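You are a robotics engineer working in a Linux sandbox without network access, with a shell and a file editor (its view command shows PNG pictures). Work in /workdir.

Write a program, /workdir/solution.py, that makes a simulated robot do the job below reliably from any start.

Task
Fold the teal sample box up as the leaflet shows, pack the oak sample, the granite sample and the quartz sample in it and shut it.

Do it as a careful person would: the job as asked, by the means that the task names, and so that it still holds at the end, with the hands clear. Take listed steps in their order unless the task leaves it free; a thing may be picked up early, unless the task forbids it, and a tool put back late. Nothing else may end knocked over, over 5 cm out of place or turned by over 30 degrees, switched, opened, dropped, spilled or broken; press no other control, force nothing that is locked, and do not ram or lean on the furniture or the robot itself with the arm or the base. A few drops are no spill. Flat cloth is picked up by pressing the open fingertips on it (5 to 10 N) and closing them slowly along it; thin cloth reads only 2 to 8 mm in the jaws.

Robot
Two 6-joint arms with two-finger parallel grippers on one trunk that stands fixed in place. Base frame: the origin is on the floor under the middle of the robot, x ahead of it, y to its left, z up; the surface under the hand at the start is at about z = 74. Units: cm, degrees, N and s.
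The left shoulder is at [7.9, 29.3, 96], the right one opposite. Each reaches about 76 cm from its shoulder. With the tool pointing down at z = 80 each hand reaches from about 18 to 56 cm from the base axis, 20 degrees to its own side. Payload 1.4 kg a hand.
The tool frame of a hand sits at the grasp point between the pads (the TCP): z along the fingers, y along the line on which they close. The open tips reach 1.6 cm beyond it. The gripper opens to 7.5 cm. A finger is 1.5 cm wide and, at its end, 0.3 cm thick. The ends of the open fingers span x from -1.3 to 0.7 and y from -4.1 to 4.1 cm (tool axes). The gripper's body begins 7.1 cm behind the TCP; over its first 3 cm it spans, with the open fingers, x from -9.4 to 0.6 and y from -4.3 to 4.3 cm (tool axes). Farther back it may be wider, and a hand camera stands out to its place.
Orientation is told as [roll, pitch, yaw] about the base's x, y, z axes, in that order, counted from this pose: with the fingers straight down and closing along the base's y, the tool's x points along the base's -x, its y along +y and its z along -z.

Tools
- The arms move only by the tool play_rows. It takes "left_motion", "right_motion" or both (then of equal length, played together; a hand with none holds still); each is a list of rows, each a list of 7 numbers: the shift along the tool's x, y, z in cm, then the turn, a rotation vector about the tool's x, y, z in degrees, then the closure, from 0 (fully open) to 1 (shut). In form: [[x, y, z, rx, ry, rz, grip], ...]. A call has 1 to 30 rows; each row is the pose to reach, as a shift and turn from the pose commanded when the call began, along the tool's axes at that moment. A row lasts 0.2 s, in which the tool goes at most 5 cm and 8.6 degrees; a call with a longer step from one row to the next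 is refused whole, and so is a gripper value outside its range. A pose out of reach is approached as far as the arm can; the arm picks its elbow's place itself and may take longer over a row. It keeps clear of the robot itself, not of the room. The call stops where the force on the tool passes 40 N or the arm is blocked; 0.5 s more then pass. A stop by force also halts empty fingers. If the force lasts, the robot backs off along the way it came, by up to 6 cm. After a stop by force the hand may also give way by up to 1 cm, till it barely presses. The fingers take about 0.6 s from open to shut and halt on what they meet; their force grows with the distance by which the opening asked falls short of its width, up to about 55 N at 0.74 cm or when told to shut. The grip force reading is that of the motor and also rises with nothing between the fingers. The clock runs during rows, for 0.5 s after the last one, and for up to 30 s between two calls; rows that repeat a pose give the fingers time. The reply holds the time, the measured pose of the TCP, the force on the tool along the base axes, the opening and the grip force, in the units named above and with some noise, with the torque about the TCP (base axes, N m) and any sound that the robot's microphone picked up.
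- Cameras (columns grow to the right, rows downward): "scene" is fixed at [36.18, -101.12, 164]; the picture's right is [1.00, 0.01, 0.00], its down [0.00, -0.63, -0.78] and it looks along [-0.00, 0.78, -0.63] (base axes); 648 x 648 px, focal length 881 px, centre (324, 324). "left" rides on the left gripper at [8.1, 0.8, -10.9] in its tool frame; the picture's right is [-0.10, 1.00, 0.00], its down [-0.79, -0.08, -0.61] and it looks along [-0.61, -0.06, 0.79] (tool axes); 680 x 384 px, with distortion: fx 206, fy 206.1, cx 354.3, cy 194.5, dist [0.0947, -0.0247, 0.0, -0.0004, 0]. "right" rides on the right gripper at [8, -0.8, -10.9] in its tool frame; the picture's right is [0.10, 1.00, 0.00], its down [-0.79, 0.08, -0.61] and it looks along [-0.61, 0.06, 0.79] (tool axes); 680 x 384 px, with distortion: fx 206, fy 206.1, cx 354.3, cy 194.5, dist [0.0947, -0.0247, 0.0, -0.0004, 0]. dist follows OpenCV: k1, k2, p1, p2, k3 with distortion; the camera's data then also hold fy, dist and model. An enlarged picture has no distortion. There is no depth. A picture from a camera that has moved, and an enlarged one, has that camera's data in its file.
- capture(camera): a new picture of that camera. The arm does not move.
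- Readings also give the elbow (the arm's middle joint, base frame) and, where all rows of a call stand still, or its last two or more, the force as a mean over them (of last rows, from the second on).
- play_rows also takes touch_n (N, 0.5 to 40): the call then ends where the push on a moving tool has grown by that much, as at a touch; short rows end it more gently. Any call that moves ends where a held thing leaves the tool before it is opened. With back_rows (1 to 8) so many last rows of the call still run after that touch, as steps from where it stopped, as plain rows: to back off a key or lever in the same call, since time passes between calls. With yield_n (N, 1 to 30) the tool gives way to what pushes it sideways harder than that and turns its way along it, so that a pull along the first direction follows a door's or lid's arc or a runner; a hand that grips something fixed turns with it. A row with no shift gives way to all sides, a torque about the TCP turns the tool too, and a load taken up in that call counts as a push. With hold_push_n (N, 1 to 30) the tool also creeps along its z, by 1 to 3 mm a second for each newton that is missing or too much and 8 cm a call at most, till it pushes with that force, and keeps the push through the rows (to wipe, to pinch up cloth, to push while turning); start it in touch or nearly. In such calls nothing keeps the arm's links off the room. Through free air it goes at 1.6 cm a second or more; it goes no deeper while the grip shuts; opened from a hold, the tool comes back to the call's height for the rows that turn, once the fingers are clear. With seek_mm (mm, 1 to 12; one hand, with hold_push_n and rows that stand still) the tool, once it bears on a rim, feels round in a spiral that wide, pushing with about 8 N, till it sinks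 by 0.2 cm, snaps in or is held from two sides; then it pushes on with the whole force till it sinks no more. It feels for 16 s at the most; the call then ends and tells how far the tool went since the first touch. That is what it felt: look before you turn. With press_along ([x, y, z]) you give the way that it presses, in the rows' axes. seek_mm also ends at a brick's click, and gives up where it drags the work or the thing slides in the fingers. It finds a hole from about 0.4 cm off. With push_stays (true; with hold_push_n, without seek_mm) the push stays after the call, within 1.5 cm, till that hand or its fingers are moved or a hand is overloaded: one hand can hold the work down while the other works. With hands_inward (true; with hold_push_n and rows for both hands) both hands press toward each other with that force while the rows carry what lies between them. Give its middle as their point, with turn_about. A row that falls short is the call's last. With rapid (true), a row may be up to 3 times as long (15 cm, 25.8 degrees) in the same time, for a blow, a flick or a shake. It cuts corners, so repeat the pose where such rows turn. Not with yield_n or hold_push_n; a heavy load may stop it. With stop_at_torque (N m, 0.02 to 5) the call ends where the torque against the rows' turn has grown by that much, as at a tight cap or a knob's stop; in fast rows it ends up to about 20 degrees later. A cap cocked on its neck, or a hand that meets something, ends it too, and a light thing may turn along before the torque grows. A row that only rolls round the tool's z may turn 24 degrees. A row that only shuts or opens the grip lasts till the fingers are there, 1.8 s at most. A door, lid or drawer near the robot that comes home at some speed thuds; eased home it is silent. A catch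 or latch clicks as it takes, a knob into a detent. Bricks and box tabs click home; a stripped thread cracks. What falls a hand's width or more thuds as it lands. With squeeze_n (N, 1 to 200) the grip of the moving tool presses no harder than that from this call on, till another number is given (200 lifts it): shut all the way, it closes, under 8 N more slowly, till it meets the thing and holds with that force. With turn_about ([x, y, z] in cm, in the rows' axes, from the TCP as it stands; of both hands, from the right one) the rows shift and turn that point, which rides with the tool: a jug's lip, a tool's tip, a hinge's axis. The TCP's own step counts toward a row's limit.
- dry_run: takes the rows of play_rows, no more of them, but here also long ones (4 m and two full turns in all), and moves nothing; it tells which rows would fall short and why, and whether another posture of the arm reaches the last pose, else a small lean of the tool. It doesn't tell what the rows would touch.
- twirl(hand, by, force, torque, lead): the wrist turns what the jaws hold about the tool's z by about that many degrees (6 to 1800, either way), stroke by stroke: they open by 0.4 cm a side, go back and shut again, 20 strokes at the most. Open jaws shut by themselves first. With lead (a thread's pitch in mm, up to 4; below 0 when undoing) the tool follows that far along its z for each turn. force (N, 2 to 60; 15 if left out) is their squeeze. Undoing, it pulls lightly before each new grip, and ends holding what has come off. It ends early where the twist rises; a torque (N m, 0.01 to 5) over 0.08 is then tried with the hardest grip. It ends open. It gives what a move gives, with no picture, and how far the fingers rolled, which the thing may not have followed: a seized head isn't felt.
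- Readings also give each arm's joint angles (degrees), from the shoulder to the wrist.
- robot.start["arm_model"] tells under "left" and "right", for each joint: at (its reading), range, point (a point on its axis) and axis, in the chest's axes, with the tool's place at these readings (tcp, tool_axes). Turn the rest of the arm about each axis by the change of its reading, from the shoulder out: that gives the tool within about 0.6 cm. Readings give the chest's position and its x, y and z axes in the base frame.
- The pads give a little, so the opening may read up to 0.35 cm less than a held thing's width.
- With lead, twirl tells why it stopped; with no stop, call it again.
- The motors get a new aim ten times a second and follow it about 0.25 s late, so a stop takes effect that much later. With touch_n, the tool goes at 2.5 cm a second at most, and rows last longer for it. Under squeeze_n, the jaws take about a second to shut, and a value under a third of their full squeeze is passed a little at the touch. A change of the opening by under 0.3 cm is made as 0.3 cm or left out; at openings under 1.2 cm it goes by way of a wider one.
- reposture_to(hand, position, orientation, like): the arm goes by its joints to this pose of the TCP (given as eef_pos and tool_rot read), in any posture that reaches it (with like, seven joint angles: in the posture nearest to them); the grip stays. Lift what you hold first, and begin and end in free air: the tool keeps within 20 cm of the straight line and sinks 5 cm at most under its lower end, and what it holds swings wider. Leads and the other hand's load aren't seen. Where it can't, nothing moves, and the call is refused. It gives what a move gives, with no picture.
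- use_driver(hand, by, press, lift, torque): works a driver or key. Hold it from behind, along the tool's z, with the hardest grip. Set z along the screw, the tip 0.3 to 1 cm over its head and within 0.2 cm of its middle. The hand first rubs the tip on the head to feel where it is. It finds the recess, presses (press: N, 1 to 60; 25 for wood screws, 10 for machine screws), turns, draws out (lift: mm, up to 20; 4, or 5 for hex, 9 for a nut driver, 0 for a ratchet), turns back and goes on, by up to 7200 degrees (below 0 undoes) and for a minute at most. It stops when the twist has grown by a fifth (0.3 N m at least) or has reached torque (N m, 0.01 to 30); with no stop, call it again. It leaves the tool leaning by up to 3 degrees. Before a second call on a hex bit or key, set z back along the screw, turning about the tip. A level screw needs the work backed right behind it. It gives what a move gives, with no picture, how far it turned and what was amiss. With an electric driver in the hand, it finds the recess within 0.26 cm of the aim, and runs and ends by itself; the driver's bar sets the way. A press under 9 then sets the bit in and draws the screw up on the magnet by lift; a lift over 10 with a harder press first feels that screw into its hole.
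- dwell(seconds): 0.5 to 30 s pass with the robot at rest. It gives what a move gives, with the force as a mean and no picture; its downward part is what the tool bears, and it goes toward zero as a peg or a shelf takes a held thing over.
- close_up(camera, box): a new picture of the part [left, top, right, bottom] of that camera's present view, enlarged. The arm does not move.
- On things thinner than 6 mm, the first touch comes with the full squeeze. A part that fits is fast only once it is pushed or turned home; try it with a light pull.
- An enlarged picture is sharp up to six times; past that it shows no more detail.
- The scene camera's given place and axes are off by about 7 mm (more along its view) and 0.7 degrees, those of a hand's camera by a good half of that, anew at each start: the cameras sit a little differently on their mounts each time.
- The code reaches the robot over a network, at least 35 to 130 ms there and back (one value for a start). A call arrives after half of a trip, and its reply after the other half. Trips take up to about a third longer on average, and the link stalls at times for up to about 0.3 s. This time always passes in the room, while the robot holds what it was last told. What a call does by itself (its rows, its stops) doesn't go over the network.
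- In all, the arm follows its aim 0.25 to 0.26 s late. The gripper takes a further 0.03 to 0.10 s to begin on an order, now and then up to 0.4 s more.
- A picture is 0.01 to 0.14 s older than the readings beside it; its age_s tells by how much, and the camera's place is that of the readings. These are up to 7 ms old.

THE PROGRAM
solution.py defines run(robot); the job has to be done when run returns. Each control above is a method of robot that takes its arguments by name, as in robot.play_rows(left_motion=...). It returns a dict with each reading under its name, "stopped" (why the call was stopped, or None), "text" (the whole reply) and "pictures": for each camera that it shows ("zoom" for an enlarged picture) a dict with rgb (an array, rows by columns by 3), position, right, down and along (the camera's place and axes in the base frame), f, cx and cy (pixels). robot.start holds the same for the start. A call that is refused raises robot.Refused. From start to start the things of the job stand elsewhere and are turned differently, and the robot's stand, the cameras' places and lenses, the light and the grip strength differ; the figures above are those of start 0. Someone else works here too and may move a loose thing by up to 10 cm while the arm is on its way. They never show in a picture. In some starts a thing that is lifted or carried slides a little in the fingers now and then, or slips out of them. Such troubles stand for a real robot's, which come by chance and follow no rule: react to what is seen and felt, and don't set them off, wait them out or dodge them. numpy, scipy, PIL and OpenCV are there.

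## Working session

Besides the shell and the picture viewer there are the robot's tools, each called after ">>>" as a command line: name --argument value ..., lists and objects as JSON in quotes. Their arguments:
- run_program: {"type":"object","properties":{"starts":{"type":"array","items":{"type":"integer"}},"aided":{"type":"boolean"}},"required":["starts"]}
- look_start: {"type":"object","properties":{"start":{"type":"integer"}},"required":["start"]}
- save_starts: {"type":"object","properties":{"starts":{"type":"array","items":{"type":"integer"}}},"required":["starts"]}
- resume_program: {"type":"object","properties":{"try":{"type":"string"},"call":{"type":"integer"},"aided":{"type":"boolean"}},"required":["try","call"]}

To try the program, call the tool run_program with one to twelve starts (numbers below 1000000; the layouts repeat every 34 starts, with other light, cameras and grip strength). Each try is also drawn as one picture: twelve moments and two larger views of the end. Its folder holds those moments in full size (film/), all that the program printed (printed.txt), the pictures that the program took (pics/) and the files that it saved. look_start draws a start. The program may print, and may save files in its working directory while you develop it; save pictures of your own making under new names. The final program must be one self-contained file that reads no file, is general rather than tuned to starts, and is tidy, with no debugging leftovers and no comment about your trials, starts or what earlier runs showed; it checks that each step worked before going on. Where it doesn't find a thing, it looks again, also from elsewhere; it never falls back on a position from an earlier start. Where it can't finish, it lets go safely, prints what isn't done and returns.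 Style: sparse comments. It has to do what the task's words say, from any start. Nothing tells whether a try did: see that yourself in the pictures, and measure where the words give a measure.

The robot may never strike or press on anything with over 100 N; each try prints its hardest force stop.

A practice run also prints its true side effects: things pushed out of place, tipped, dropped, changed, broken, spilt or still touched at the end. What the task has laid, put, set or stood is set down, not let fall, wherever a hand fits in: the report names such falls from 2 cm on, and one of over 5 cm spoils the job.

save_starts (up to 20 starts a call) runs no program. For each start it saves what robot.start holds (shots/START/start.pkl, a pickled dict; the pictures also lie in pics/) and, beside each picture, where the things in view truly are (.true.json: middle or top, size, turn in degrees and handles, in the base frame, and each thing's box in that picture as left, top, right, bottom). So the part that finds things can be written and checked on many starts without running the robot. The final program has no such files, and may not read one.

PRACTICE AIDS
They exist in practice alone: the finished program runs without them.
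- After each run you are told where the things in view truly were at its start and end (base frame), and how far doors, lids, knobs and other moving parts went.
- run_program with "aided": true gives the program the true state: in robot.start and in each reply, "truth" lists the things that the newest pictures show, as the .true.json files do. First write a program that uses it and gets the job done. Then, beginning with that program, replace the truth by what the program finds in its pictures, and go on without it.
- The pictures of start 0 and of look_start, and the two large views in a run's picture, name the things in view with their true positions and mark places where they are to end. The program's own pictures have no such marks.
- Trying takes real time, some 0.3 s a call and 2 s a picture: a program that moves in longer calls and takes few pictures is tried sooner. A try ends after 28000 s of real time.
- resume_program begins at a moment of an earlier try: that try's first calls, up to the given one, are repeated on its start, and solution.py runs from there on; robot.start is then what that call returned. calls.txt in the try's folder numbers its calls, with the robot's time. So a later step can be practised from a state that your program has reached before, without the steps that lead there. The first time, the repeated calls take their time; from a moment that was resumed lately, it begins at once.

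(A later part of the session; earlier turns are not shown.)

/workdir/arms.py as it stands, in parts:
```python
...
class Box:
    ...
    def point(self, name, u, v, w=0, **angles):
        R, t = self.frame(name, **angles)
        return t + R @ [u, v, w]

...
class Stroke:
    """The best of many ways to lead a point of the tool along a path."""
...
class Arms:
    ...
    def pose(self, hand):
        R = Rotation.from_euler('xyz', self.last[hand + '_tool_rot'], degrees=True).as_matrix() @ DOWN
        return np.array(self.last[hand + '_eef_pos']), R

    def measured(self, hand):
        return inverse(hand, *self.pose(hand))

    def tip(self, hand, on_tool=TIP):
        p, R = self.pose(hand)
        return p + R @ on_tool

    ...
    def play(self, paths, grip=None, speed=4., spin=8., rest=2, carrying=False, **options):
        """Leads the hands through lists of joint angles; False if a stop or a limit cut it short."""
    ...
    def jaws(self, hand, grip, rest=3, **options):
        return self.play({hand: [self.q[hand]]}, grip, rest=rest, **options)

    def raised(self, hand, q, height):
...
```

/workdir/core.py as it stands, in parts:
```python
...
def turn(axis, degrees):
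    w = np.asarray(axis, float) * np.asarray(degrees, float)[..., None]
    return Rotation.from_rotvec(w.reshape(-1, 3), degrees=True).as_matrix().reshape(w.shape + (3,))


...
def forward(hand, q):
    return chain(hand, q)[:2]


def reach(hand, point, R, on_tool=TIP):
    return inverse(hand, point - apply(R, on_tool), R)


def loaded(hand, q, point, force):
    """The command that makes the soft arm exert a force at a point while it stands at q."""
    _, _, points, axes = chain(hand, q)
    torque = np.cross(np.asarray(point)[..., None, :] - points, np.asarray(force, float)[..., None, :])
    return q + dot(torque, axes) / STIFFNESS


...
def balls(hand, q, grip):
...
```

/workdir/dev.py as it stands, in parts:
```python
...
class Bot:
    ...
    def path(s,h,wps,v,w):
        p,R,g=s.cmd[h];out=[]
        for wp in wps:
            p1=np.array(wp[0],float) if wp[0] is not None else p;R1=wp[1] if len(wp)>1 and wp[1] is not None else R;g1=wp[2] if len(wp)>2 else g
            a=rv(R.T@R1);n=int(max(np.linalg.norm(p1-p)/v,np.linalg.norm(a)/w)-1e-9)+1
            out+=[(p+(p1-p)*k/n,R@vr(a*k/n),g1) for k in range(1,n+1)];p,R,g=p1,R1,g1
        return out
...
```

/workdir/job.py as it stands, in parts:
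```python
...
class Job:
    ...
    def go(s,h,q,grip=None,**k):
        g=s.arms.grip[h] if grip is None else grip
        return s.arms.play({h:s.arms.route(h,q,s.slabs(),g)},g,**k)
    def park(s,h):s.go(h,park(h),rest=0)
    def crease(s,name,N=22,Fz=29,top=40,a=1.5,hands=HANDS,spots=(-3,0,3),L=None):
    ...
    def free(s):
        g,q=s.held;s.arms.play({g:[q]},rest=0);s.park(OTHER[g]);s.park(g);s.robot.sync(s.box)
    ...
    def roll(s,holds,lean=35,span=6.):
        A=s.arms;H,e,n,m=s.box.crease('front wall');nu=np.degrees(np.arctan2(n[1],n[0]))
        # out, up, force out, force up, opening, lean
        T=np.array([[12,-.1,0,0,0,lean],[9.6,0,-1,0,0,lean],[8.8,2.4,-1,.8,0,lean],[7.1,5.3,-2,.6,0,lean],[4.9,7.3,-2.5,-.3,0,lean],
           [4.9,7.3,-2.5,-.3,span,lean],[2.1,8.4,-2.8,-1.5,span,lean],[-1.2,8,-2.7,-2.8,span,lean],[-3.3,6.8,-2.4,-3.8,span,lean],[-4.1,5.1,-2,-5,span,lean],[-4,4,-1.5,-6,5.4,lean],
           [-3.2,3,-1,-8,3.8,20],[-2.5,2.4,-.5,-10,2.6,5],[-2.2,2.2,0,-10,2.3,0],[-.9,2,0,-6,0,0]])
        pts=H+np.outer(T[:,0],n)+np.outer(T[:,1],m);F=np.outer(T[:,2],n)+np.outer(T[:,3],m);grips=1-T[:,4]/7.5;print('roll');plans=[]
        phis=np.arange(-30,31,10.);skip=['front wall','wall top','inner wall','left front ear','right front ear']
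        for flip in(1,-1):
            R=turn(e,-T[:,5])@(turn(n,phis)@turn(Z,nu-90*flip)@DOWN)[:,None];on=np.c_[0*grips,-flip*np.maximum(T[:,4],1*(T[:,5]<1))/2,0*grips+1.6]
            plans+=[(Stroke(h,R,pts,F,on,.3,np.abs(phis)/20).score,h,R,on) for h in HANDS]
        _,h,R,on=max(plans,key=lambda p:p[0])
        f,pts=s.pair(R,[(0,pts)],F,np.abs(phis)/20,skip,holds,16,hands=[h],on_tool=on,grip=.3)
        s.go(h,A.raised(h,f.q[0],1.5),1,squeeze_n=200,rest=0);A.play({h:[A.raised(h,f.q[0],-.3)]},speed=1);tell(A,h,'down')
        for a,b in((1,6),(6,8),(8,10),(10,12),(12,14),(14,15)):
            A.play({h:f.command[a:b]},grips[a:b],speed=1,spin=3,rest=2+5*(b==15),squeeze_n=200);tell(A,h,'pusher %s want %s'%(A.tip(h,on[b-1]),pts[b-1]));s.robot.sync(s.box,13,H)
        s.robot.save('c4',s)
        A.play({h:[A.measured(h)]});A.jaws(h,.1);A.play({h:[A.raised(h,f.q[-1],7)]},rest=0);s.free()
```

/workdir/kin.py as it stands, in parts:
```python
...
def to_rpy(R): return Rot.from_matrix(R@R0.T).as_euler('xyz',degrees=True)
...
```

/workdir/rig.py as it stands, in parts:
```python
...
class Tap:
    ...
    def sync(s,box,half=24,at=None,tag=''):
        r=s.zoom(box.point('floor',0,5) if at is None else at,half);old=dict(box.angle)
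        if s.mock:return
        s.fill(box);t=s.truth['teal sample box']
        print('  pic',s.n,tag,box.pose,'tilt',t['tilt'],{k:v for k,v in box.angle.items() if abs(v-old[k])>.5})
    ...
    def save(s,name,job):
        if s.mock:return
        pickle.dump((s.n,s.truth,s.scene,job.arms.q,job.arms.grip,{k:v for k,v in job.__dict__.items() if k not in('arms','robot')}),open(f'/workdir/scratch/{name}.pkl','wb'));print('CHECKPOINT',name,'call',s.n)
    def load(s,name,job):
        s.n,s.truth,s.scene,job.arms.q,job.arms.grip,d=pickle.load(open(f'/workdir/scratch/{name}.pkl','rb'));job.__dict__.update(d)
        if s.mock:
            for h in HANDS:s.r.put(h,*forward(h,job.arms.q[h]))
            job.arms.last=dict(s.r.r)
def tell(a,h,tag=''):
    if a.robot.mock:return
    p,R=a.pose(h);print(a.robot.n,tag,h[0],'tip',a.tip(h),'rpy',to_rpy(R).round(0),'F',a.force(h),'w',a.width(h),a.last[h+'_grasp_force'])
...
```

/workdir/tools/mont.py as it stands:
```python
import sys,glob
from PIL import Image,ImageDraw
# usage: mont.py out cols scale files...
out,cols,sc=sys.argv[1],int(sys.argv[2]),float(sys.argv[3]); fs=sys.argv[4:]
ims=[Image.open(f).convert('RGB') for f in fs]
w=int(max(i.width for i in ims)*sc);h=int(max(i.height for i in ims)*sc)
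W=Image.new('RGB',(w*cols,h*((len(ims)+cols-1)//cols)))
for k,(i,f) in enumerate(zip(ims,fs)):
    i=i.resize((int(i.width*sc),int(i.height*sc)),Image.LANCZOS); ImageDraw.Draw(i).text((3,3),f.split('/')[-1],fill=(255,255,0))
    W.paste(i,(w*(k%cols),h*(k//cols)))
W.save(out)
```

```bash
cd /workdir
cut -c1-220 runs/021*/printed.txt | head -50; head -5 runs/021*/calls.txt; grep -n "" runs/032*/calls.txt | tail -3
```

```text
29 l [49.46 39.65 84.61] [-52. -13.   7.] err [ 0.05 -0.04  0.14] [ 0.9  0.4 -0.2] F [-1.34, -1.23, 0.01] w 7.5 
29 r [ 35. -25.  90.] [ -0. -22.  45.] err [ 0.42  0.08 -0.26] [-0.5 -0.2 -0.2] F [0.92, 0.37, -0.15] w 7.5 
30 l [48.62 34.35 80.11] [-52. -13.   7.] err [-0.15  0.28 -0.78] [ 0.5  1.  -0. ] F [1.97, 1.2, -0.75] w 7.5 
31 l [48.62 34.35 80.11] [-52. -13.   7.] err [-0.09  0.01 -0.41] [-0.7  0.5  0.2] F [0.42, 0.52, 0.34] w 0.22 
   pic 32 ([46.9, 4.5, 74.4], -8.0, 1) {'lid flap': 23.5, 'lid': 15.5, 'back wall': -1.2}
CHECKPOINT f4 call 32
33 l [48.61 34.34 76.17] [-32. -17.   1.] err [-0.02 -0.18  0.12] [-1.9 -0.1  0.1] F [1.6, 1.33, 0.59] w 0.22 
   pic 34 ([47.3, 4.5, 76.0], -7.0, 7) {'lid flap': 56.4, 'lid': 9.8, 'back wall': -2.5}
35 l [48.42 33.1  76.5 ] [ -0. -20.  -9.] err [ 0.05 -0.2   0.38] [-1.3  0.4 -0.4] F [1.13, 0.28, 4.5] w 0.22 
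   pic 36 ([47.3, 4.5, 76.0], -7.0, 7) {'lid flap': 86.9, 'lid': 9.8, 'back wall': -2.5}
37 l [48.67 34.69 75.92] [-42. -15.   4.] err [ 0.23 -0.05  0.47] [ 0.7 -0.7 -0.1] F [-1.83, -0.81, 0.62] w 0.2 
   pic 38 ([47.3, 4.5, 75.7], -8.0, 6) {'lid flap': 48.5, 'lid': 9.6, 'back wall': -2.5}
39 l [48.75 35.2  76.53] [-42. -15.   4.] err [ 0.06 -0.21  0.26] [ 0.3  0.1 -0.2] F [-1.67, -0.87, 0.38] w 3.01 
   pic 40 ([47.3, 4.6, 74.3], -8.0, 0) {'lid flap': 41.6, 'lid': 10.9, 'back wall': -2.5}
41 l [48.67 34.69 75.92] [-42. -15.   4.] err [0.29 0.22 0.71] [ 0.4 -0.3 -0.3] F [0.16, 0.18, 0.76] w 0.2 
42 l [48.29 32.25 76.35] [ 21. -19. -16.] err [0.27 0.15 0.63] [-1.9  0.5 -0.7] F [1.46, 2.16, 8.46] w 0.24 
   pic 43 ([47.2, 4.6, 75.3], -8.0, 3) {'lid flap': 100.9, 'lid': 9.0, 'back wall': -2.6}
44 l [48.55 33.95 76.35] [-21. -19.  -2.] err [-0.22 -0.23  0.26] [0.2 0.3 0.2] F [-1.91, -0.52, 0.85] w 0.2 
   pic 45 ([47.5, 4.6, 75.0], -7.0, 3) {'lid flap': 65.2, 'lid': 8.9, 'back wall': -2.6}
46 l [48.6  34.22 77.1 ] [-21. -19.  -2.] err [-0.24 -0.3  -0.12] [0.1 0.6 0.1] F [-1.0, -0.61, 0.07] w 3.0 
   pic 47 ([47.5, 4.5, 74.3], -7.0, 0) {'lid flap': 52.8, 'lid': 9.5, 'back wall': -2.6}
48 l [48.55 33.95 76.35] [-21. -19.  -2.] err [ 0.03 -0.13  0.65] [-0.2  0.3  0.1] F [-0.68, 0.42, 1.42] w 0.28 
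49 l [48.17 31.51 75.92] [ 42. -15. -22.] err [ 0.74 -0.25  2.62] [-2.3  0.7 -2.2] F [-1.84, 1.39, 16.74] w 0.28 
   pic 50 ([46.4, 4.3, 74.8], -11.0, 3) {'lid flap': 113.6, 'lid': 11.8, 'left lid wing': 0.7, 'back wall': -2.6}
51 l [48.42 33.1  76.5 ] [  0. -20.  -9.] err [-0.27  0.08  0.23] [ 0.5  0.1 -0. ] F [-1.11, -0.25, 0.86] w 0.2 
   pic 52 ([47.2, 4.7, 75.7], -7.0, 5) {'lid flap': 87.0, 'lid': 9.1, 'left lid wing': 1.4, 'back wall': -2.6}
53 l [48.42 33.1  77.3 ] [ -0. -20.  -9.] err [-0.32  0.07 -0.47] [ 0.5  0.4 -0. ] F [-0.31, -0.05, -0.07] w 3.01 
   pic 54 ([47.2, 4.1, 74.7], -7.0, 1) {'lid flap': 61.4, 'lid': 7.8, 'left lid wing': 1.4, 'back wall': -2.7}
55 l [48.42 33.1  76.5 ] [ -0. -20.  -9.] err [-0.23  0.04  0.29] [ 0.3  0.3 -0.1] F [-1.07, 0.02, 1.23] w 0.22 
56 l [48.08 30.96 75.25] [ 62. -10. -26.] err [ 1.15 -0.41  3.51] [ 1.   1.8 -2.3] F [-4.46, -1.28, 19.62] w 0.36 
   pic 57 ([46.4, 4.4, 74.2], -12.0, 0) {'lid flap': 131.7, 'lid': 13.6, 'left lid wing': 1.4, 'back wall': -1.3}
58 l [48.29 32.25 76.35] [ 21. -19. -16.] err [0.12 0.24 0.03] [ 1.3 -0.2 -0.5] F [0.64, 0.36, 1.01] w 0.22 
   pic 59 ([47.1, 4.8, 75.9], -8.0, 6) {'lid flap': 110.0, 'lid': 7.9, 'left lid wing': 1.9, 'back wall': -2.4}
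60 l [48.24 31.98 77.1 ] [ 21. -19. -16.] err [ 0.02  0.35 -0.31] [ 1.1 -0.2  0.1] F [0.17, 0.38, -0.36] w 3.01 
   pic 61 ([47.2, 4.1, 75.0], -7.0, 3) {'lid flap': 77.9, 'lid': 6.7, 'left lid wing': 1.4, 'back wall': -2.8}
62 l [48.29 32.25 76.35] [ 21. -19. -16.] err [-0.08  0.1   0.35] [ 0.6 -0.  -0. ] F [-0.9, 0.22, 0.52] w 0.22 
63 l [47.96 30.23 81.99] [ 21. -19. -16.] err [-0.08  0.37 -0.65] [-0.   0.9 -0.2] F [-0.1, 0.21, -0.65] w 3.01 
   pic 64 ([47.7, 3.7, 74.2], -6.0, 0) {'lid flap': 73.9, 'lid': 15.0, 'left lid wing': 1.4, 'back wall': -1.3}
   pic 66 ([47.7, 3.7, 74.2], -6.0, 0) {'lid flap': 73.9, 'lid': 15.1, 'left lid wing': 1.4, 'back wall': -1.3}
CHECKPOINT f5 call 66
1 3.8 s play_rows
2 7.7 s play_rows
3 10.0 s play_rows
4 12.2 s play_rows
5 14.6 s play_rows
66:66 132.3 s play_rows
67:67 135.5 s play_rows
68:68 135.7 s close_up
```

```bash
cd /workdir; python - <<'E'
s=open('job.py').read()
a=s.index("        T=np.array([[12,-.1");b=s.index("        pts=H+np.outer(T[:,0],n)")
s=s[:a]+"""        T=np.array([[12,-.1,0,0,0,lean],[9.6,0,-1,0,0,lean],[8.6,2.2,-1.5,.8,0,lean],[6.6,4.4,-2.5,.8,0,lean],[4.4,5.4,-3.5,0,0,lean],
           [4.4,5.4,-3.5,0,span,lean],[2.3,6.4,-4,-1,span,lean],[.5,6.8,-4,-2.5,span,lean],[-1.5,6.5,-6,-9,span,lean],[-2.1,5.9,-5,-12,span,lean],[-2.6,5.2,-3,-13,span,30],
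           [-2.7,4.1,-2,-12,4.6,20],[-2.5,3.1,-1,-11,3.2,8],[-2.2,2.3,0,-10,2.4,0],[-.9,2,0,-6,0,0]])
"""+s[b:]
s=s.replace("((1,6),(6,8),(8,10),(10,12),(12,14),(14,15))","((1,6),(6,8),(8,9),(9,10),(10,11),(11,12),(12,14),(14,15))").replace("span=6.","span=5.")
open('job.py','w').write(s)
E
cat > solution.py <<'E'
import sys;sys.path.insert(0,'/workdir')
from job import *
def run(robot):
    robot=Tap(robot);j=Job(robot);robot.load('c3b',j);b=j.box
    fl=lambda us,vs:[b.point('floor',u,v,.15) for u in us for v in vs]
    j.roll(fl((-4,0,4),(6,11)))
E
sed -i "s/save('c4'/save('d4'/" job.py; python rig.py 2
```

```text
roll
 pair right [ 41.1 -17.6  74.1] [35.  0.  3.] margin 2.3 holder [39.7  8.5 74.3] [-0.  0. 60.] 3.0
mock done 1 s
```

>>> resume_program --try "038_start2" --call 124 --aided true

```text
start 2: the program ran to its end; ended at 327 s after 27 calls; force stops 0; side effects: none; picture: runs/041_start2/film.png
truly, at the start (base frame, cm): teal sample box middle [38.0, 2.9, 74.1], turned 4.0 degrees; oak sample middle [39.7, 46.0, 75.0], turned 92.0 degrees; teal sample box inside top [37.9, 3.1, 74.3], turned 4.0 degrees; granite sample middle [36.8, -26.3, 75.0], turned 143.0 degrees; quartz sample middle [57.8, -21.0, 75.0], turned -96.0 degrees; teal sample box left front ear middle [26.6, -8.6, 74.1], turned to -0.0 degrees (shut 90.0, open 0.0); teal sample box left back ear middle [25.2, 12.6, 74.1], turned to 0.0 degrees (shut 90.0, open 0.0); teal sample box back wall middle [37.2, 13.5, 74.1], turned to -0.0 degrees (shut 90.0, open 0.0); teal sample box inner wall middle [39.1, -13.2, 74.1], turned to -0.0 degrees (shut 90.0, open 0.0); teal sample box wall top middle [38.9, -10.4, 74.1], turned to -0.0 degrees (shut 90.0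, open 0.0); teal sample box front wall middle [38.7, -7.7, 74.1], turned to -0.0 degrees (shut 90.0, open 0.0); teal sample box left side middle [25.9, 2.1, 74.1], turned to 0.0 degrees (shut 90.0, open 0.0); teal sample box left lid wing middle [25.4, 23.2, 74.1], turned to 0.0 degrees (shut 90.0, open 0.0); teal sample box lid middle [36.5, 23.6, 74.1], turned to 0.0 degrees (shut 90.0, open 0.0); teal sample box right back ear middle [49.3, 14.3, 74.1], turned to 0.0 degrees (shut 90.0, open 0.0); teal sample box right lid wing middle [47.6, 24.7, 74.1], turned to 0.0 degrees (shut 90.0, open 0.0)
truly, at the end (base frame, cm): teal sample box middle [40.0, 2.5, 74.2], turned 3.0 degrees; oak sample middle [39.7, 46.0, 75.0], turned 92.0 degrees; teal sample box inside top [40.0, 2.6, 74.3], turned 3.0 degrees; granite sample middle [36.8, -26.3, 75.0], turned 143.0 degrees; quartz sample middle [57.8, -21.0, 75.0], turned -96.0 degrees; teal sample box lid flap middle [38.7, 32.8, 74.1], turned to 0.0 degrees (shut 90.0, open 0.0); teal sample box left lid wing middle [28.0, 23.0, 74.2], turned to 0.0 degrees (shut 90.0, open 0.0); teal sample box lid middle [39.1, 23.2, 74.2], turned to -0.0 degrees (shut 90.0, open 0.0); teal sample box left back ear middle [28.2, 12.0, 76.5], turned to -34.7 degrees (shut 90.0, open 0.0); teal sample box right lid wing middle [50.2, 24.0, 74.2], turned to 0.0 degrees (shut 90.0, open 0.0); teal sample box back wall middle [39.6, 13.1, 74.2], turned to 0.0 degrees (shut 90.0, open 0.0); teal sample box inner wall middle [40.5, -7.7, 80.5], turned to 69.2 degrees (shut 90.0, open 0.0); teal sample box wall top middle [40.5, -8.9, 78.3], turned to 6.0 degrees (shut 90.0, open 0.0); teal sample box left front ear middle [33.5, -6.0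, 76.8], turned to 84.2 degrees (shut 90.0, open 0.0); teal sample box right back ear middle [50.4, 13.3, 76.5], turned to -21.9 degrees (shut 90.0, open 0.0); teal sample box front wall middle [40.5, -7.2, 76.1], turned to 51.4 degrees (shut 90.0, open 0.0)
truly, parts that move: teal sample box left front ear turns from 90 (shut) to 0 (open) degrees: -0 at the start, -0 to 94.1 on the way, 84.2 at the end; teal sample box left back ear turns from 90 (shut) to 0 (open) degrees: 0 at the start, -34.7 to 0 on the way, -34.7 at the end; teal sample box back wall turns from 90 (shut) to 0 (open) degrees: -0 at the start, -0 to -0 on the way, 0 at the end; teal sample box inner wall turns from 90 (shut) to 0 (open) degrees: -0 at the start, -0 to 125.4 on the way, 69.2 at the end; teal sample box wall top turns from 90 (shut) to 0 (open) degrees: -0 at the start, -0 to 20.1 on the way, 6 at the end; teal sample box front wall turns from 90 (shut) to 0 (open) degrees: -0 at the start, -1.6 to 91 on the way, 51.4 at the end; teal sample box left side turns from 90 (shut) to 0 (open) degrees: 0 at the start, 0 to 85.9 on the way, 85.9 at the end; teal sample box left lid wing turns from 90 (shut) to 0 (open) degrees: 0 at the start, 0 to 0 on the way, 0 at the end
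roll
 pair right [ 41.1 -17.6  74.1] [35.  0.  3.] margin 2.3 holder [39.7  8.5 74.3] [-0.  0. 60.] 3.0
126 hold l tip [39.1  9.6 74. ] rpy [ 2. -1. 60.] F [-0.1  1.6 17.5] w 0.0 38.1
128 down r tip [ 41.2 -18.   73.9] rpy [34. -0.  3.] F [-0.3 -0.1  0.4] w 0.0 39.7
129 pusher [40.8 -9.5 80.3] want [ 40.7 -10.   79.6] r tip [ 40.9 -11.5  78.9] rpy [35. -0.  3.] F [ 0.4 -2.5  1.1] w 4.96 0.0
  pic 130  [40.   2.5  3. ] tilt 0 {'front wall': 38.8, 'wall top': 12.0, 'inner wall': 52.3}
131 pusher [40.5 -5.8 80.9] want [40.5 -6.1 81. ] r tip [40.6 -7.8 79.5] rpy [36. -0.  3.] F [ 0.2 -2.7  2.2] w 4.99 0.1
  pic 132  [40.   2.5  3. ] tilt 0 {'left front ear': 85.4, 'right front ear': 83.9, 'front wall': 69.3, 'wall top': 12.6, 'inner wall': 53.5}
133 pusher [40.4 -3.4 80.3] want [40.3 -4.1 80.7] r tip [40.5 -5.4 78.9] rpy [36. -1.  4.] F [ 0.6 -0.8  4.8] w 4.99 1.3
  pic 134  [40.   2.5  3. ] tilt 0 {'left front ear': 89.9, 'right front ear': 90.6, 'front wall': 89.6}
135 pusher [40.3 -3.1 79.4] want [40.3 -3.5 80.1] r tip [40.5 -5.1 78. ] rpy [35. -1.  4.] F [ 0.5 -0.8  7.4] w 5.02 1.7
  pic 136  [40.   2.5  3. ] tilt 0 {'left front ear': 91.8, 'right front ear': 92.5, 'front wall': 90.7, 'wall top': 15.4, 'inner wall': 69.0}
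137 pusher [40.3 -3.1 78.9] want [40.3 -3.  79.4] r tip [40.4 -5.2 77.7] rpy [30. -0.  3.] F [ 0.  -2.  10.1] w 5.02 1.6
  pic 138  [40.   2.5  3. ] tilt 0 {'right side': 79.0, 'left front ear': 94.0, 'wall top': 14.4, 'inner wall': 81.0}
139 pusher [40.3 -3.3 78.6] want [40.3 -2.9 78.2] r tip [40.4 -5.4 77.8] rpy [21.  0.  3.] F [-1.  -3.7 12. ] w 4.62 1.0
  pic 140  [40.   2.5  3. ] tilt 0 {'right side': 80.2, 'left front ear': 93.3, 'right front ear': 91.9, 'inner wall': 91.0}
141 pusher [40.3 -3.7 77.9] want [40.3 -3.4 76.5] r tip [40.4 -4.9 77.9] rpy [1. 0. 3.] F [-1.  -2.5 16.4] w 2.73 15.8
  pic 142  [40.   2.5  3. ] tilt 0 {'left side': 82.7, 'right side': 82.6, 'left front ear': 89.5, 'right front ear': 89.5, 'front wall': 89.5, 'inner wall': 110.2}
143 pusher [40.4 -4.9 77.9] want [40.4 -4.7 76.2] r tip [40.4 -5.4 77.9] rpy [0. 0. 2.] F [ 0.4 -1.8 14.2] w 1.77 48.2
  pic 144  [40.   2.5  3. ] tilt 0 {'left side': 84.9, 'right side': 84.8, 'wall top': 18.6, 'inner wall': 121.4}
CHECKPOINT d4 call 144
  pic 151  [40.   2.5  3. ] tilt 0 {'left side': 85.9, 'right side': 85.9, 'left front ear': 84.2, 'right front ear': 84.1, 'front wall': 51.4, 'wall top': 6.0, 'inner wall': 69.2}
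```

```bash
cd /workdir
cat > scratch/t.py <<'E'
import sys;sys.path.insert(0,'/workdir')
from job import *
b=Box(40,2.5,3);H,e,n,m=b.crease('front wall');nu=np.degrees(np.arctan2(n[1],n[0]))
Rs=[];C=[]
for side in(0,180):
  for yaw in(-30,-15,0,15,30):
    for roll in(-20,-10,0,10,20):
      for pitch in(25,35):
        Rs.append(turn(n,roll)@turn(Z,nu+180+side+yaw)@DOWN@turn(Y,pitch));C.append(abs(yaw)/40+abs(roll)/20+side/300)
R=np.array(Rs);C=np.array(C);print(R[0][:,0],R[0][:,2],n);res=[]
for h in HANDS:
  for u in(-4,-2,0,2,4):
    for flip in(1,-1):
      for phi in(-30,-15,0,15,30):
        R0=turn(n,phi)@turn(Z,nu-90*flip)@DOWN;P=b.point('floor',u,-7.8,2)
        f=Stroke(h,R0[None],[P],[0,0,-8],grip=.88)
        if f.margin<.5:continue
        for v in(-7.5,-5.5,5.5,7.5):
            Q=b.point('floor',v,-7.8,5.3);o=Stroke(OTHER[h],R,[Q],[0,0,-30],[-1.8,0,.3],cost=C,avoid=f.swept)
            res.append((f.score+o.score-abs(phi)/40-abs(u)/8,h,u,flip,phi,round(f.margin,1),v,to_rpy(o.R[0]).round(0),round(o.margin,1),forward(OTHER[h],o.command[0])[0]-forward(OTHER[h],o.q[0])[0]))
res.sort(key=lambda r:-r[0])
for r in res[:12]:print('%.1f'%r[0],*r[1:])
E
python scratch/t.py
```

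```text
[-0.2 -0.8  0.6] [-0.5 -0.4 -0.8] [ 0.1 -1.   0. ]
2.9 right 0 -1 30 4.6 7.5 [ 0. 35. 78.] 2.1 [ -7.5   9.1 -14.9]
2.8 right -4 -1 15 3.1 7.5 [ 0. 35. 78.] 2.3 [ -7.5   9.1 -14.9]
2.6 right -2 -1 30 2.7 7.5 [ 0. 35. 78.] 2.3 [ -7.5   9.1 -14.9]
2.5 right -2 -1 15 5.0 7.5 [12. 37. 85.] 2.0 [ -5.5   8.1 -15.5]
2.4 right -2 -1 30 2.7 5.5 [-0. 35. 78.] 1.8 [ -7.4   9.2 -14.3]
2.4 left -2 -1 30 3.4 7.5 [ -0.  35. -87.] 2.2 [ -8.1  -7.3 -12.5]
2.2 right -4 -1 15 3.1 5.5 [12. 37. 85.] 1.9 [ -5.5   8.3 -14.8]
2.1 left -4 -1 30 2.0 5.5 [  0.  35. -87.] 2.1 [ -7.9  -7.3 -11.9]
2.1 left -4 -1 30 2.0 7.5 [ -0.  35. -87.] 2.7 [ -8.1  -7.3 -12.5]
2.1 left 0 -1 30 5.2 7.5 [-12.  34. -94.] 2.0 [ -5.9  -6.7 -12.8]
2.0 left -4 -1 15 3.3 7.5 [-12.  34. -94.] 2.4 [ -5.9  -6.7 -12.8]
1.9 left -2 -1 15 5.2 7.5 [-12.  37. -79.] 2.0 [ -3.3  -5.8 -13.3]
```

```bash
cd /workdir; python - <<'E'
s=open('job.py').read()
a=s.index("        T=np.array([[12,-.1");b=s.index("        pts=H+np.outer(T[:,0],n)")
s=s[:a]+"""        T=np.array([[12,-.1,0,0,0,lean],[9.6,0,-1,0,0,lean],[8.8,2.4,-1,.8,0,lean],[7.1,5.3,-2,.6,0,lean],[4.9,7.3,-2.5,-.3,0,lean],
           [4.9,7.3,-2.5,-.3,span,lean],[2.1,8.4,-2.8,-1.5,span,lean],[-1.2,8,-2.7,-2.8,span,lean],[-3.3,6.8,-2.4,-3.8,span,lean],[-4.1,5.1,-2,-5,span,lean],[-4,4,-1.5,-6,5.4,lean],
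           [-3.2,3,-1,-8,3.8,20],[-2.5,2.4,-.5,-10,2.6,5],[-2.2,2.2,0,-10,2.3,0],[-.9,2,0,-6,0,0]])
"""+s[b:]
s=s.replace("((1,6),(6,8),(8,9),(9,10),(10,11),(11,12),(12,14),(14,15))","((1,10),(10,14),(14,15))").replace("span=5.","span=6.,phis=np.arange(-30,31,10.)").replace("phis=np.arange(-30,31,10.);skip","skip")
s=s.replace("""s.robot.save('d4',s)
        A.play({h:[A.measured(h)]});A.jaws(h,.1);A.play({h:[A.raised(h,f.q[-1],7)]},rest=0);s.free()""","""s.pinching=h
    def seat(s):
        A=s.arms;h=s.pinching;g=OTHER[h];H,e,n,m=s.box.crease('front wall');nu=np.degrees(np.arctan2(n[1],n[0]));on=[-1.8,0,.3]
        O=np.array([(side,yaw,roll,pitch) for side in(0,180) for yaw in(-30,-15,0,15,30) for roll in(-20,-10,0,10,20) for pitch in(25,35)],float)
        R=turn(n,O[:,2])@turn(Z,nu+180+O[:,0]+O[:,1])@DOWN@turn(Y,O[:,3]);C=abs(O[:,1])/40+abs(O[:,2])/20+O[:,0]/300
        av=(balls(h,A.measured(h),.9),balls(h,A.q[h],.9));pl=[]
        for u in(-7.5,-5.5,5.5,7.5):
            P=s.box.point('floor',u,-7.7,5.5);f=Stroke(g,R,[P,P+Z*2],[[0,0,-32],[0,0,0]],on,cost=C,avoid=av);pl.append((f.score,f,P))
        _,f,P=max(pl,key=lambda p:p[0]);print('seat',P,to_rpy(f.R[0]),f.margin)
        A.play({g:[A.raised(g,A.measured(g),9),A.raised(g,f.q[1],2),f.q[1]]},rest=2);tell(A,g,'edge %s'%A.tip(g,on))
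        for F in(8,16,24,30,35):
            A.play({g:[loaded(g,f.q[0],P,-Z*F)]},speed=1.2);tell(A,g,'edge %s'%A.tip(g,on));s.robot.sync(s.box,11,H)
            if F==16:A.jaws(h,1-1.3/7.5,3);tell(A,h)
        s.robot.save('d5',s)
        A.play({g:[f.q[1]]});s.robot.sync(s.box,11,H)
        A.play({h:[A.measured(h)]});A.jaws(h,.1);A.play({h:[A.raised(h,A.q[h],7)]},rest=0);s.robot.sync(s.box)""")
open('job.py','w').write(s)
E
cat > solution.py <<'E'
import sys;sys.path.insert(0,'/workdir')
from job import *
def run(robot):
    robot=Tap(robot);j=Job(robot);robot.load('c3b',j);b=j.box
    fl=lambda us,vs:[b.point('floor',u,v,.15) for u in us for v in vs]
    j.roll(fl((-4,0,4),(6,11)),phis=np.array([25.]))
    robot.save('d4',j)
    j.seat()
E
python rig.py 2
```

```text
roll
 pair right [ 41.1 -17.6  74.1] [ 38. -20. -12.] margin 2.0 holder [39.7  8.5 74.3] [-0.  0. 30.] 3.0
seat [47.9 -4.8 79.7] [12.1 37.  85.1] 2.2075570665650797
mock done 1 s
```

>>> resume_program --try "038_start2" --call 124 --aided true

```text
start 2: the program ran to its end; ended at 326 s after 29 calls; force stops 0; side effects: none; picture: runs/042_start2/film.png
truly, at the start (base frame, cm): teal sample box middle [38.0, 2.9, 74.1], turned 4.0 degrees; oak sample middle [39.7, 46.0, 75.0], turned 92.0 degrees; teal sample box inside top [37.9, 3.1, 74.3], turned 4.0 degrees; granite sample middle [36.8, -26.3, 75.0], turned 143.0 degrees; quartz sample middle [57.8, -21.0, 75.0], turned -96.0 degrees; teal sample box left front ear middle [26.6, -8.6, 74.1], turned to -0.0 degrees (shut 90.0, open 0.0); teal sample box left back ear middle [25.2, 12.6, 74.1], turned to 0.0 degrees (shut 90.0, open 0.0); teal sample box back wall middle [37.2, 13.5, 74.1], turned to -0.0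 degrees (shut 90.0, open 0.0); teal sample box inner wall middle [39.1, -13.2, 74.1], turned to -0.0 degrees (shut 90.0, open 0.0); teal sample box wall top middle [38.9, -10.4, 74.1], turned to -0.0 degrees (shut 90.0, open 0.0); teal sample box front wall middle [38.7, -7.7, 74.1], turned to -0.0 degrees (shut 90.0, open 0.0); teal sample box left side middle [25.9, 2.1, 74.1], turned to 0.0 degrees (shut 90.0, open 0.0); teal sample box left lid wing middle [25.4, 23.2, 74.1], turned to 0.0 degrees (shut 90.0, open 0.0); teal sample box lid middle [36.5, 23.6, 74.1], turned to 0.0 degrees (shut 90.0, open 0.0); teal sample box right back ear middle [49.3, 14.3, 74.1], turned to 0.0 degrees (shut 90.0, open 0.0); teal sample box right lid wing middle [47.6, 24.7, 74.1], turned to 0.0 degrees (shut 90.0, open 0.0)
truly, at the end (base frame, cm): teal sample box middle [40.1, 0.0, 74.2], turned 3.0 degrees; oak sample middle [39.7, 46.0, 75.0], turned 92.0 degrees; teal sample box inside top [40.0, 0.1, 74.3], turned 3.0 degrees; granite sample middle [36.8, -26.3, 75.0], turned 143.0 degrees; quartz sample middle [57.8, -21.0, 75.0], turned -96.0 degrees; teal sample box left front ear middle [33.5, -8.6, 76.9], turned to 83.0 degrees (shut 90.0, open 0.0); teal sample box inner wall middle [40.8, -13.3, 77.5], turned to 85.4 degrees (shut 90.0, open 0.0); teal sample box front wall middle [40.7, -10.6, 74.5], turned to 9.2 degrees (shut 90.0, open 0.0); teal sample box left side middle [30.2, -0.6, 76.6], turned to 84.3 degrees (shut 90.0, open 0.0); teal sample box wall top middle [40.8, -13.4, 75.0], turned to 3.6 degrees (shut 90.0, open 0.0); teal sample box right front ear middle [47.7, -7.8, 77.0], turned to 83.1 degrees (shut 90.0, open 0.0); teal sample box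 right side middle [50.1, 0.5, 76.6], turned to 80.9 degrees (shut 90.0, open 0.0); teal sample box back wall middle [39.4, 10.6, 74.2], turned to -0.1 degrees (shut 90.0, open 0.0); teal sample box right back ear middle [50.5, 11.0, 76.4], turned to -21.8 degrees (shut 90.0, open 0.0); teal sample box left back ear middle [28.0, 9.4, 76.4], turned to -34.6 degrees (shut 90.0, open 0.0); teal sample box lid middle [38.9, 20.7, 74.1], turned to 0.1 degrees (shut 90.0, open 0.0)
truly, parts that move: teal sample box left front ear turns from 90 (shut) to 0 (open) degrees: -0 at the start, -0 to 85.5 on the way, 83 at the end; teal sample box left back ear turns from 90 (shut) to 0 (open) degrees: 0 at the start, -34.7 to 0 on the way, -34.6 at the end; teal sample box back wall turns from 90 (shut) to 0 (open) degrees: -0 at the start, -0.1 to 0.1 on the way, -0.1 at the end; teal sample box inner wall turns from 90 (shut) to 0 (open) degrees: -0 at the start, -0 to 151.3 on the way, 85.4 at the end; teal sample box wall top turns from 90 (shut) to 0 (open) degrees: -0 at the start, -0 to 12.1 on the way, 3.6 at the end; teal sample box front wall turns from 90 (shut) to 0 (open) degrees: -0 at the start, -0 to 9.6 on the way, 9.2 at the end; teal sample box left side turns from 90 (shut) to 0 (open) degrees: 0 at the start, 0 to 84.4 on the way, 84.3 at the end; teal sample box left lid wing turns from 90 (shut) to 0 (open) degrees: 0 at the start, 0 to 0 on the way, 0 at the end
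2.5] w 2.45 0.1
  pic 133  [40.   2.4  3. ] tilt 0 {'front wall': 2.9, 'wall top': 5.6, 'inner wall': 127.4}
134 pusher [38.9 -5.9 74.3] want [40.4 -4.7 76.2] r tip [38.9 -6.4 74.4] rpy [ -3. -22.   4.] F [0.8 0.5 0.5] w 0.0 42.2
  pic 135  [40.   2.4  2. ] tilt 0 {'left side': 84.4, 'left front ear': 85.5, 'front wall': 9.6, 'wall top': 3.6, 'inner wall': 85.6}
CHECKPOINT d4 call 135
seat [47.8 -5.  79.7] [12.1 37.  84.1] 1.8878656470847672
  !! 136 ['left hand out of reach, approached as far as the arm can: row 7 (row 7: the arm would meet the other arm; short by 0.6 cm and 2.0 degrees)']
136 edge [43.6  4.8 84.2] l tip [42.2  3.4 83.2] rpy [-3. 10. 45.] F [-0.5  0.7  0.5] w 0.0 38.0
  !! 137 ['left hand out of reach, approached as far as the arm can: row 1 (row 1: the arm would meet the other arm; short by 1.2 cm and 4.0 degrees)']
137 edge [43.6  4.8 84.2] l tip [42.2  3.4 83.2] rpy [-3. 10. 45.] F [-0.4  0.6 -0.8] w 0.0 37.7
  pic 138  [40.   2.4  2. ] tilt 0 {'left front ear': 84.3}
  !! 139 ['left hand out of reach, approached as far as the arm can: row 1 (row 1: the arm would meet the other arm; short by 1.1 cm and 3.0 degrees)']
139 edge [43.6  4.8 84.2] l tip [42.2  3.4 83.2] rpy [-3. 10. 45.] F [-2.   0.6 -0.5] w 0.0 37.6
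  pic 140  [40.   2.4  2. ] tilt 0 {}
141  r tip [38.9 -6.3 74.3] rpy [ -2. -21.   4.] F [0.5 0.6 0.1] w 1.3 0.1
  !! 142 ['left hand out of reach, approached as far as the arm can: row 1 (row 1: the arm would meet the other arm; short by 1.0 cm and 3.0 degrees)']
142 edge [43.6  4.8 84.2] l tip [42.2  3.3 83.2] rpy [-3. 10. 45.] F [-2.1  0.5 -0.6] w 0.0 37.8
  pic 143  [40.   2.1  2. ] tilt 0 {'left front ear': 83.0}
  !! 144 ['left hand out of reach, approached as far as the arm can: row 1 (row 1: the arm would meet the other arm; short by 1.0 cm and 2.0 degrees)']
144 edge [43.6  4.8 84.2] l tip [42.2  3.3 83.2] rpy [-3. 10. 45.] F [-0.7  0.5  0.3] w 0.0 38.3
  pic 145  [40.   2.1  2. ] tilt 0 {}
  !! 146 ['left hand out of reach, approached as far as the arm can: row 1 (row 1: the arm would meet the other arm; short by 0.9 cm and 2.0 degrees)']
146 edge [43.6  4.8 84.2] l tip [42.2  3.3 83.2] rpy [-3. 10. 45.] F [-1.4  0.5 -0.8] w 0.0 37.9
  pic 147  [40.   2.1  2. ] tilt 0 {}
CHECKPOINT d5 call 147
  !! 148 ['left hand out of reach, approached as far as the arm can: row 1 (row 1: the arm would meet the other arm; short by 2.3 cm and 7.0 degrees)']
  pic 149  [40.   2.1  2. ] tilt 0 {}
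  pic 153  [40.1  0.   3. ] tilt 0 {}
```

```bash
cd /workdir; head -9 runs/042*/printed.txt | cut -c1-250; python tools/mont.py scratch/a.png 3 0.7 $(ls runs/042*/pics/*.png | head -3)
```

```text
roll
 pair right [ 41.1 -17.6  74.1] [ 38. -20. -12.] margin 2.0 holder [39.7  8.5 74.3] [-0.  0. 30.] 3.0
126 hold l tip [39.5  9.3 74. ] rpy [ 2. -1. 30.] F [-0.1  1.4 16.2] w 0.0 38.1
128 down r tip [ 41.2 -18.   73.8] rpy [ 37. -21. -12.] F [-0.2 -0.1  0.4] w 0.0 39.7
130 pusher [40.2 -1.9 78.9] want [40.2 -1.5 79.2] r tip [40.3 -4.4 77.2] rpy [ 37. -21. -11.] F [ 0.8 -0.4  2.7] w 5.95 0.0
  pic 131  [40.   2.5  3. ] tilt 0 {'left side': 83.7, 'right side': 81.1, 'front wall': 9.1, 'wall top': 11.7, 'inner wall': 151.3}
132 pusher [38.9 -4.9 74.4] want [40.3 -3.4 76.4] r tip [39.  -6.1 74.4] rpy [ -2. -22.   4.] F [ 1.2 -0.3  2.5] w 2.45 0.1
  pic 133  [40.   2.4  3. ] tilt 0 {'front wall': 2.9, 'wall top': 5.6, 'inner wall': 127.4}
134 pusher [38.9 -5.9 74.3] want [40.4 -4.7 76.2] r tip [38.9 -6.4 74.4] rpy [ -3. -22.   4.] F [0.8 0.5 0.5] w 0.0 42.2
```

View /workdir/scratch/a.png

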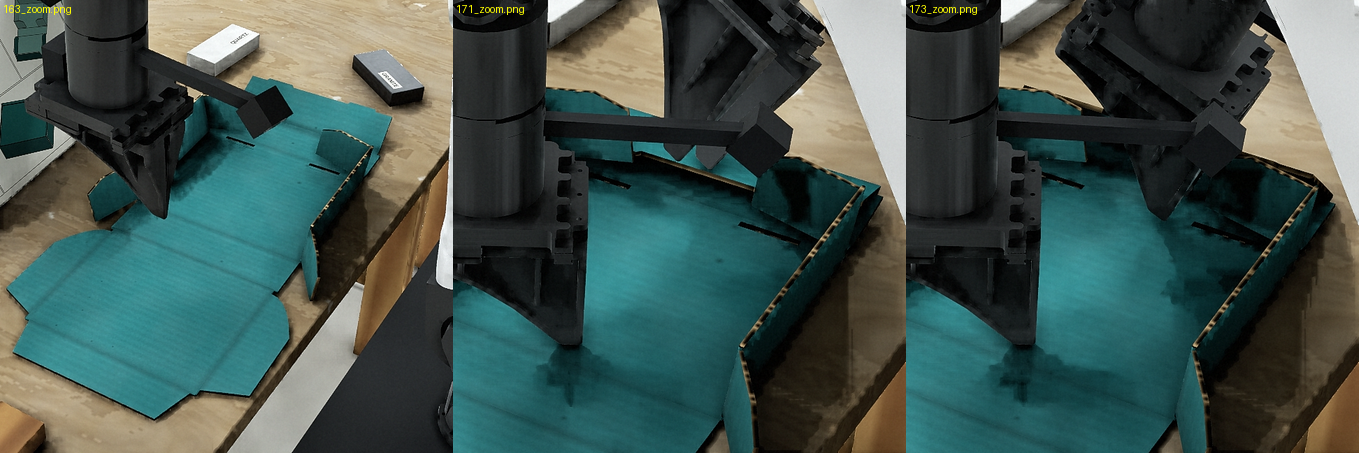

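```bash
cd /workdir
python - <<'E'
s=open('job.py').read()
s=s.replace("A.play({g:[A.raised(g,A.measured(g),9),A.raised(g,f.q[1],2),f.q[1]]},rest=2)","A.play({g:[A.measured(g)]},rest=0);s.go(g,f.q[1])")
open('job.py','w').write(s)
E
cat > solution.py <<'E'
import sys;sys.path.insert(0,'/workdir')
from job import *
def run(robot):
    robot=Tap(robot);j=Job(robot);robot.load('c4',j);b=j.box;A=j.arms
    h=j.pinching='right';H,e,n,m=b.crease('front wall');P=A.tip(h);p,R=A.pose(h)
    A.play({'left':[A.raised('left',A.measured('left'),8)]},rest=0);j.park('left')
    A.play({h:[loaded(h,reach(h,P-X*1,turn(n,30)@R),P,-Z*8)]},1-1.05/7.5,speed=1,spin=4);tell(A,h);robot.sync(b,11,H)
    robot.save('d4',j)
    j.seat()
E
python rig.py 2
```

```text
seat [47.9 -4.8 79.7] [ 0. 35. 78.] 2.286476610809383
mock done 0 s
```

>>> resume_program --try "038_start2" --call 140 --aided true

```text
start 2: the program ran to its end; ended at 347 s after 23 calls; force stops 0; side effects: none; picture: runs/043_start2/film.png
truly, at the start (base frame, cm): teal sample box middle [38.0, 2.9, 74.1], turned 4.0 degrees; oak sample middle [39.7, 46.0, 75.0], turned 92.0 degrees; teal sample box inside top [37.9, 3.1, 74.3], turned 4.0 degrees; granite sample middle [36.8, -26.3, 75.0], turned 143.0 degrees; quartz sample middle [57.8, -21.0, 75.0], turned -96.0 degrees; teal sample box left front ear middle [26.6, -8.6, 74.1], turned to -0.0 degrees (shut 90.0, open 0.0); teal sample box left back ear middle [25.2, 12.6, 74.1], turned to 0.0 degrees (shut 90.0, open 0.0); teal sample box back wall middle [37.2, 13.5, 74.1], turned to -0.0 degrees (shut 90.0, open 0.0); teal sample box inner wall middle [39.1, -13.2, 74.1], turned to -0.0 degrees (shut 90.0, open 0.0); teal sample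 box wall top middle [38.9, -10.4, 74.1], turned to -0.0 degrees (shut 90.0, open 0.0); teal sample box front wall middle [38.7, -7.7, 74.1], turned to -0.0 degrees (shut 90.0, open 0.0); teal sample box left side middle [25.9, 2.1, 74.1], turned to 0.0 degrees (shut 90.0, open 0.0); teal sample box left lid wing middle [25.4, 23.2, 74.1], turned to 0.0 degrees (shut 90.0, open 0.0); teal sample box lid middle [36.5, 23.6, 74.1], turned to 0.0 degrees (shut 90.0, open 0.0); teal sample box right back ear middle [49.3, 14.3, 74.1], turned to 0.0 degrees (shut 90.0, open 0.0); teal sample box right lid wing middle [47.6, 24.7, 74.1], turned to 0.0 degrees (shut 90.0, open 0.0)
truly, at the end (base frame, cm): teal sample box middle [37.8, 1.9, 74.2], turned 3.0 degrees; oak sample middle [39.7, 46.0, 75.0], turned 92.0 degrees; teal sample box inside top [37.8, 2.0, 74.3], turned 3.0 degrees; granite sample middle [36.8, -26.3, 75.0], turned 143.0 degrees; quartz sample middle [57.8, -21.0, 75.0], turned -96.0 degrees; teal sample box wall top middle [38.2, -6.0, 79.2], turned to 72.3 degrees (shut 90.0, open 0.0); teal sample box right front ear middle [44.9, -5.6, 76.6], turned to 89.6 degrees (shut 90.0, open 0.0); teal sample box inner wall middle [38.1, -5.6, 76.8], turned to 106.5 degrees (shut 90.0, open 0.0); teal sample box front wall middle [38.2, -6.3, 76.6], turned to 89.7 degrees (shut 90.0, open 0.0); teal sample box left front ear middle [31.4, -6.3, 76.7], turned to 89.6 degrees (shut 90.0, open 0.0); teal sample box right side middle [47.4, 2.3, 76.6], turned to 89.8 degrees (shut 90.0, open 0.0); teal sample box left side middle [28.1, 1.4, 76.6], turned to 88.7 degrees (shut 90.0, open 0.0); teal sample box right back ear middle [47.9, 12.8, 76.6], turned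 to -21.8 degrees (shut 90.0, open 0.0); teal sample box back wall middle [37.2, 12.5, 74.2], turned to -0.0 degrees (shut 90.0, open 0.0); teal sample box left back ear middle [26.0, 11.4, 76.6], turned to -34.6 degrees (shut 90.0, open 0.0); sample box leaflet middle [71.2, 9.0, 87.3], turned -87.0 degrees
truly, parts that move: teal sample box left front ear turns from 90 (shut) to 0 (open) degrees: -0 at the start, -0 to 90 on the way, 89.6 at the end; teal sample box left back ear turns from 90 (shut) to 0 (open) degrees: 0 at the start, -34.7 to 0 on the way, -34.6 at the end; teal sample box back wall turns from 90 (shut) to 0 (open) degrees: -0 at the start, -1.2 to -0 on the way, -0 at the end; teal sample box inner wall turns from 90 (shut) to 0 (open) degrees: -0 at the start, -0 to 123.2 on the way, 106.5 at the end; teal sample box wall top turns from 90 (shut) to 0 (open) degrees: -0 at the start, -0 to 74 on the way, 72.3 at the end; teal sample box front wall turns from 90 (shut) to 0 (open) degrees: -0 at the start, -0 to 90.6 on the way, 89.7 at the end; teal sample box left side turns from 90 (shut) to 0 (open) degrees: 0 at the start, 0 to 88.7 on the way, 88.7 at the end; teal sample box left lid wing turns from 90 (shut) to 0 (open) degrees: 0 at the start, 0 to 0 on the way, 0 at the end
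143  r tip [37.7 -6.7 74.2] rpy [ -3. -25.   4.] F [2.2 1.3 1.4] w 1.08 3.0
  pic 144  [37.6  1.6  2. ] tilt 0 {'wall top': 56.8, 'inner wall': 120.2}
CHECKPOINT d4 call 144
seat [45.4 -5.8 79.7] [12.1 37.  84.1] 1.3049823008165276
146 edge [45.4 -5.5 82.1] l tip [44.9 -7.6 82.2] rpy [12. 36. 84.] F [-2.4  0.6 -0.2] w 0.0 38.1
147 edge [45.1 -4.9 79.1] l tip [44.6 -7.1 79.1] rpy [13. 34. 85.] F [-0.3  1.9  6.7] w 0.0 37.9
  pic 148  [37.5  1.6  2. ] tilt 0 {}
149 edge [45.  -4.8 79. ] l tip [44.5 -7.  78.9] rpy [13. 34. 85.] F [-0.8  1.9 15.2] w 0.0 38.5
  pic 150  [37.5  1.5  2. ] tilt 0 {'wall top': 57.9, 'inner wall': 119.2}
151  r tip [37.7 -6.9 74.2] rpy [ -3. -25.   4.] F [2.  1.1 0.8] w 1.4 0.8
152 edge [44.9 -4.8 78.5] l tip [44.4 -7.  78.5] rpy [14. 34. 85.] F [-0.2  1.3 23.3] w 0.0 37.8
  pic 153  [37.5  1.5  2. ] tilt 0 {'front wall': 89.7, 'wall top': 69.8, 'inner wall': 107.5}
  !! 154 ['stopped in row 5 (left hand): the arm was blocked (hand on something outside); the commanded pose is now the measured one']
154 edge [44.8 -5.3 79.2] l tip [44.3 -7.5 79.3] rpy [15. 37. 85.] F [-0.9  1.3 28.1] w 0.0 38.2
  pic 155  [37.5  1.4  2. ] tilt 0 {'right side': 89.4, 'wall top': 63.8, 'inner wall': 110.1}
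  !! 156 ['stopped in row 19 (left hand): the arm was blocked (hand on something outside); the commanded pose is now the measured one']
156 edge [44.7 -5.2 79.3] l tip [44.2 -7.4 79.3] rpy [15. 37. 86.] F [-1.6 -0.5  2.5] w 0.0 37.7
  pic 157  [37.5  1.4  2. ] tilt 0 {'right side': 90.1, 'wall top': 73.6, 'inner wall': 105.2}
CHECKPOINT d5 call 157
  pic 159  [37.5  1.4  2. ] tilt 0 {'wall top': 72.8, 'inner wall': 106.0}
  pic 163  [37.8  1.9  3. ] tilt 0 {}
```

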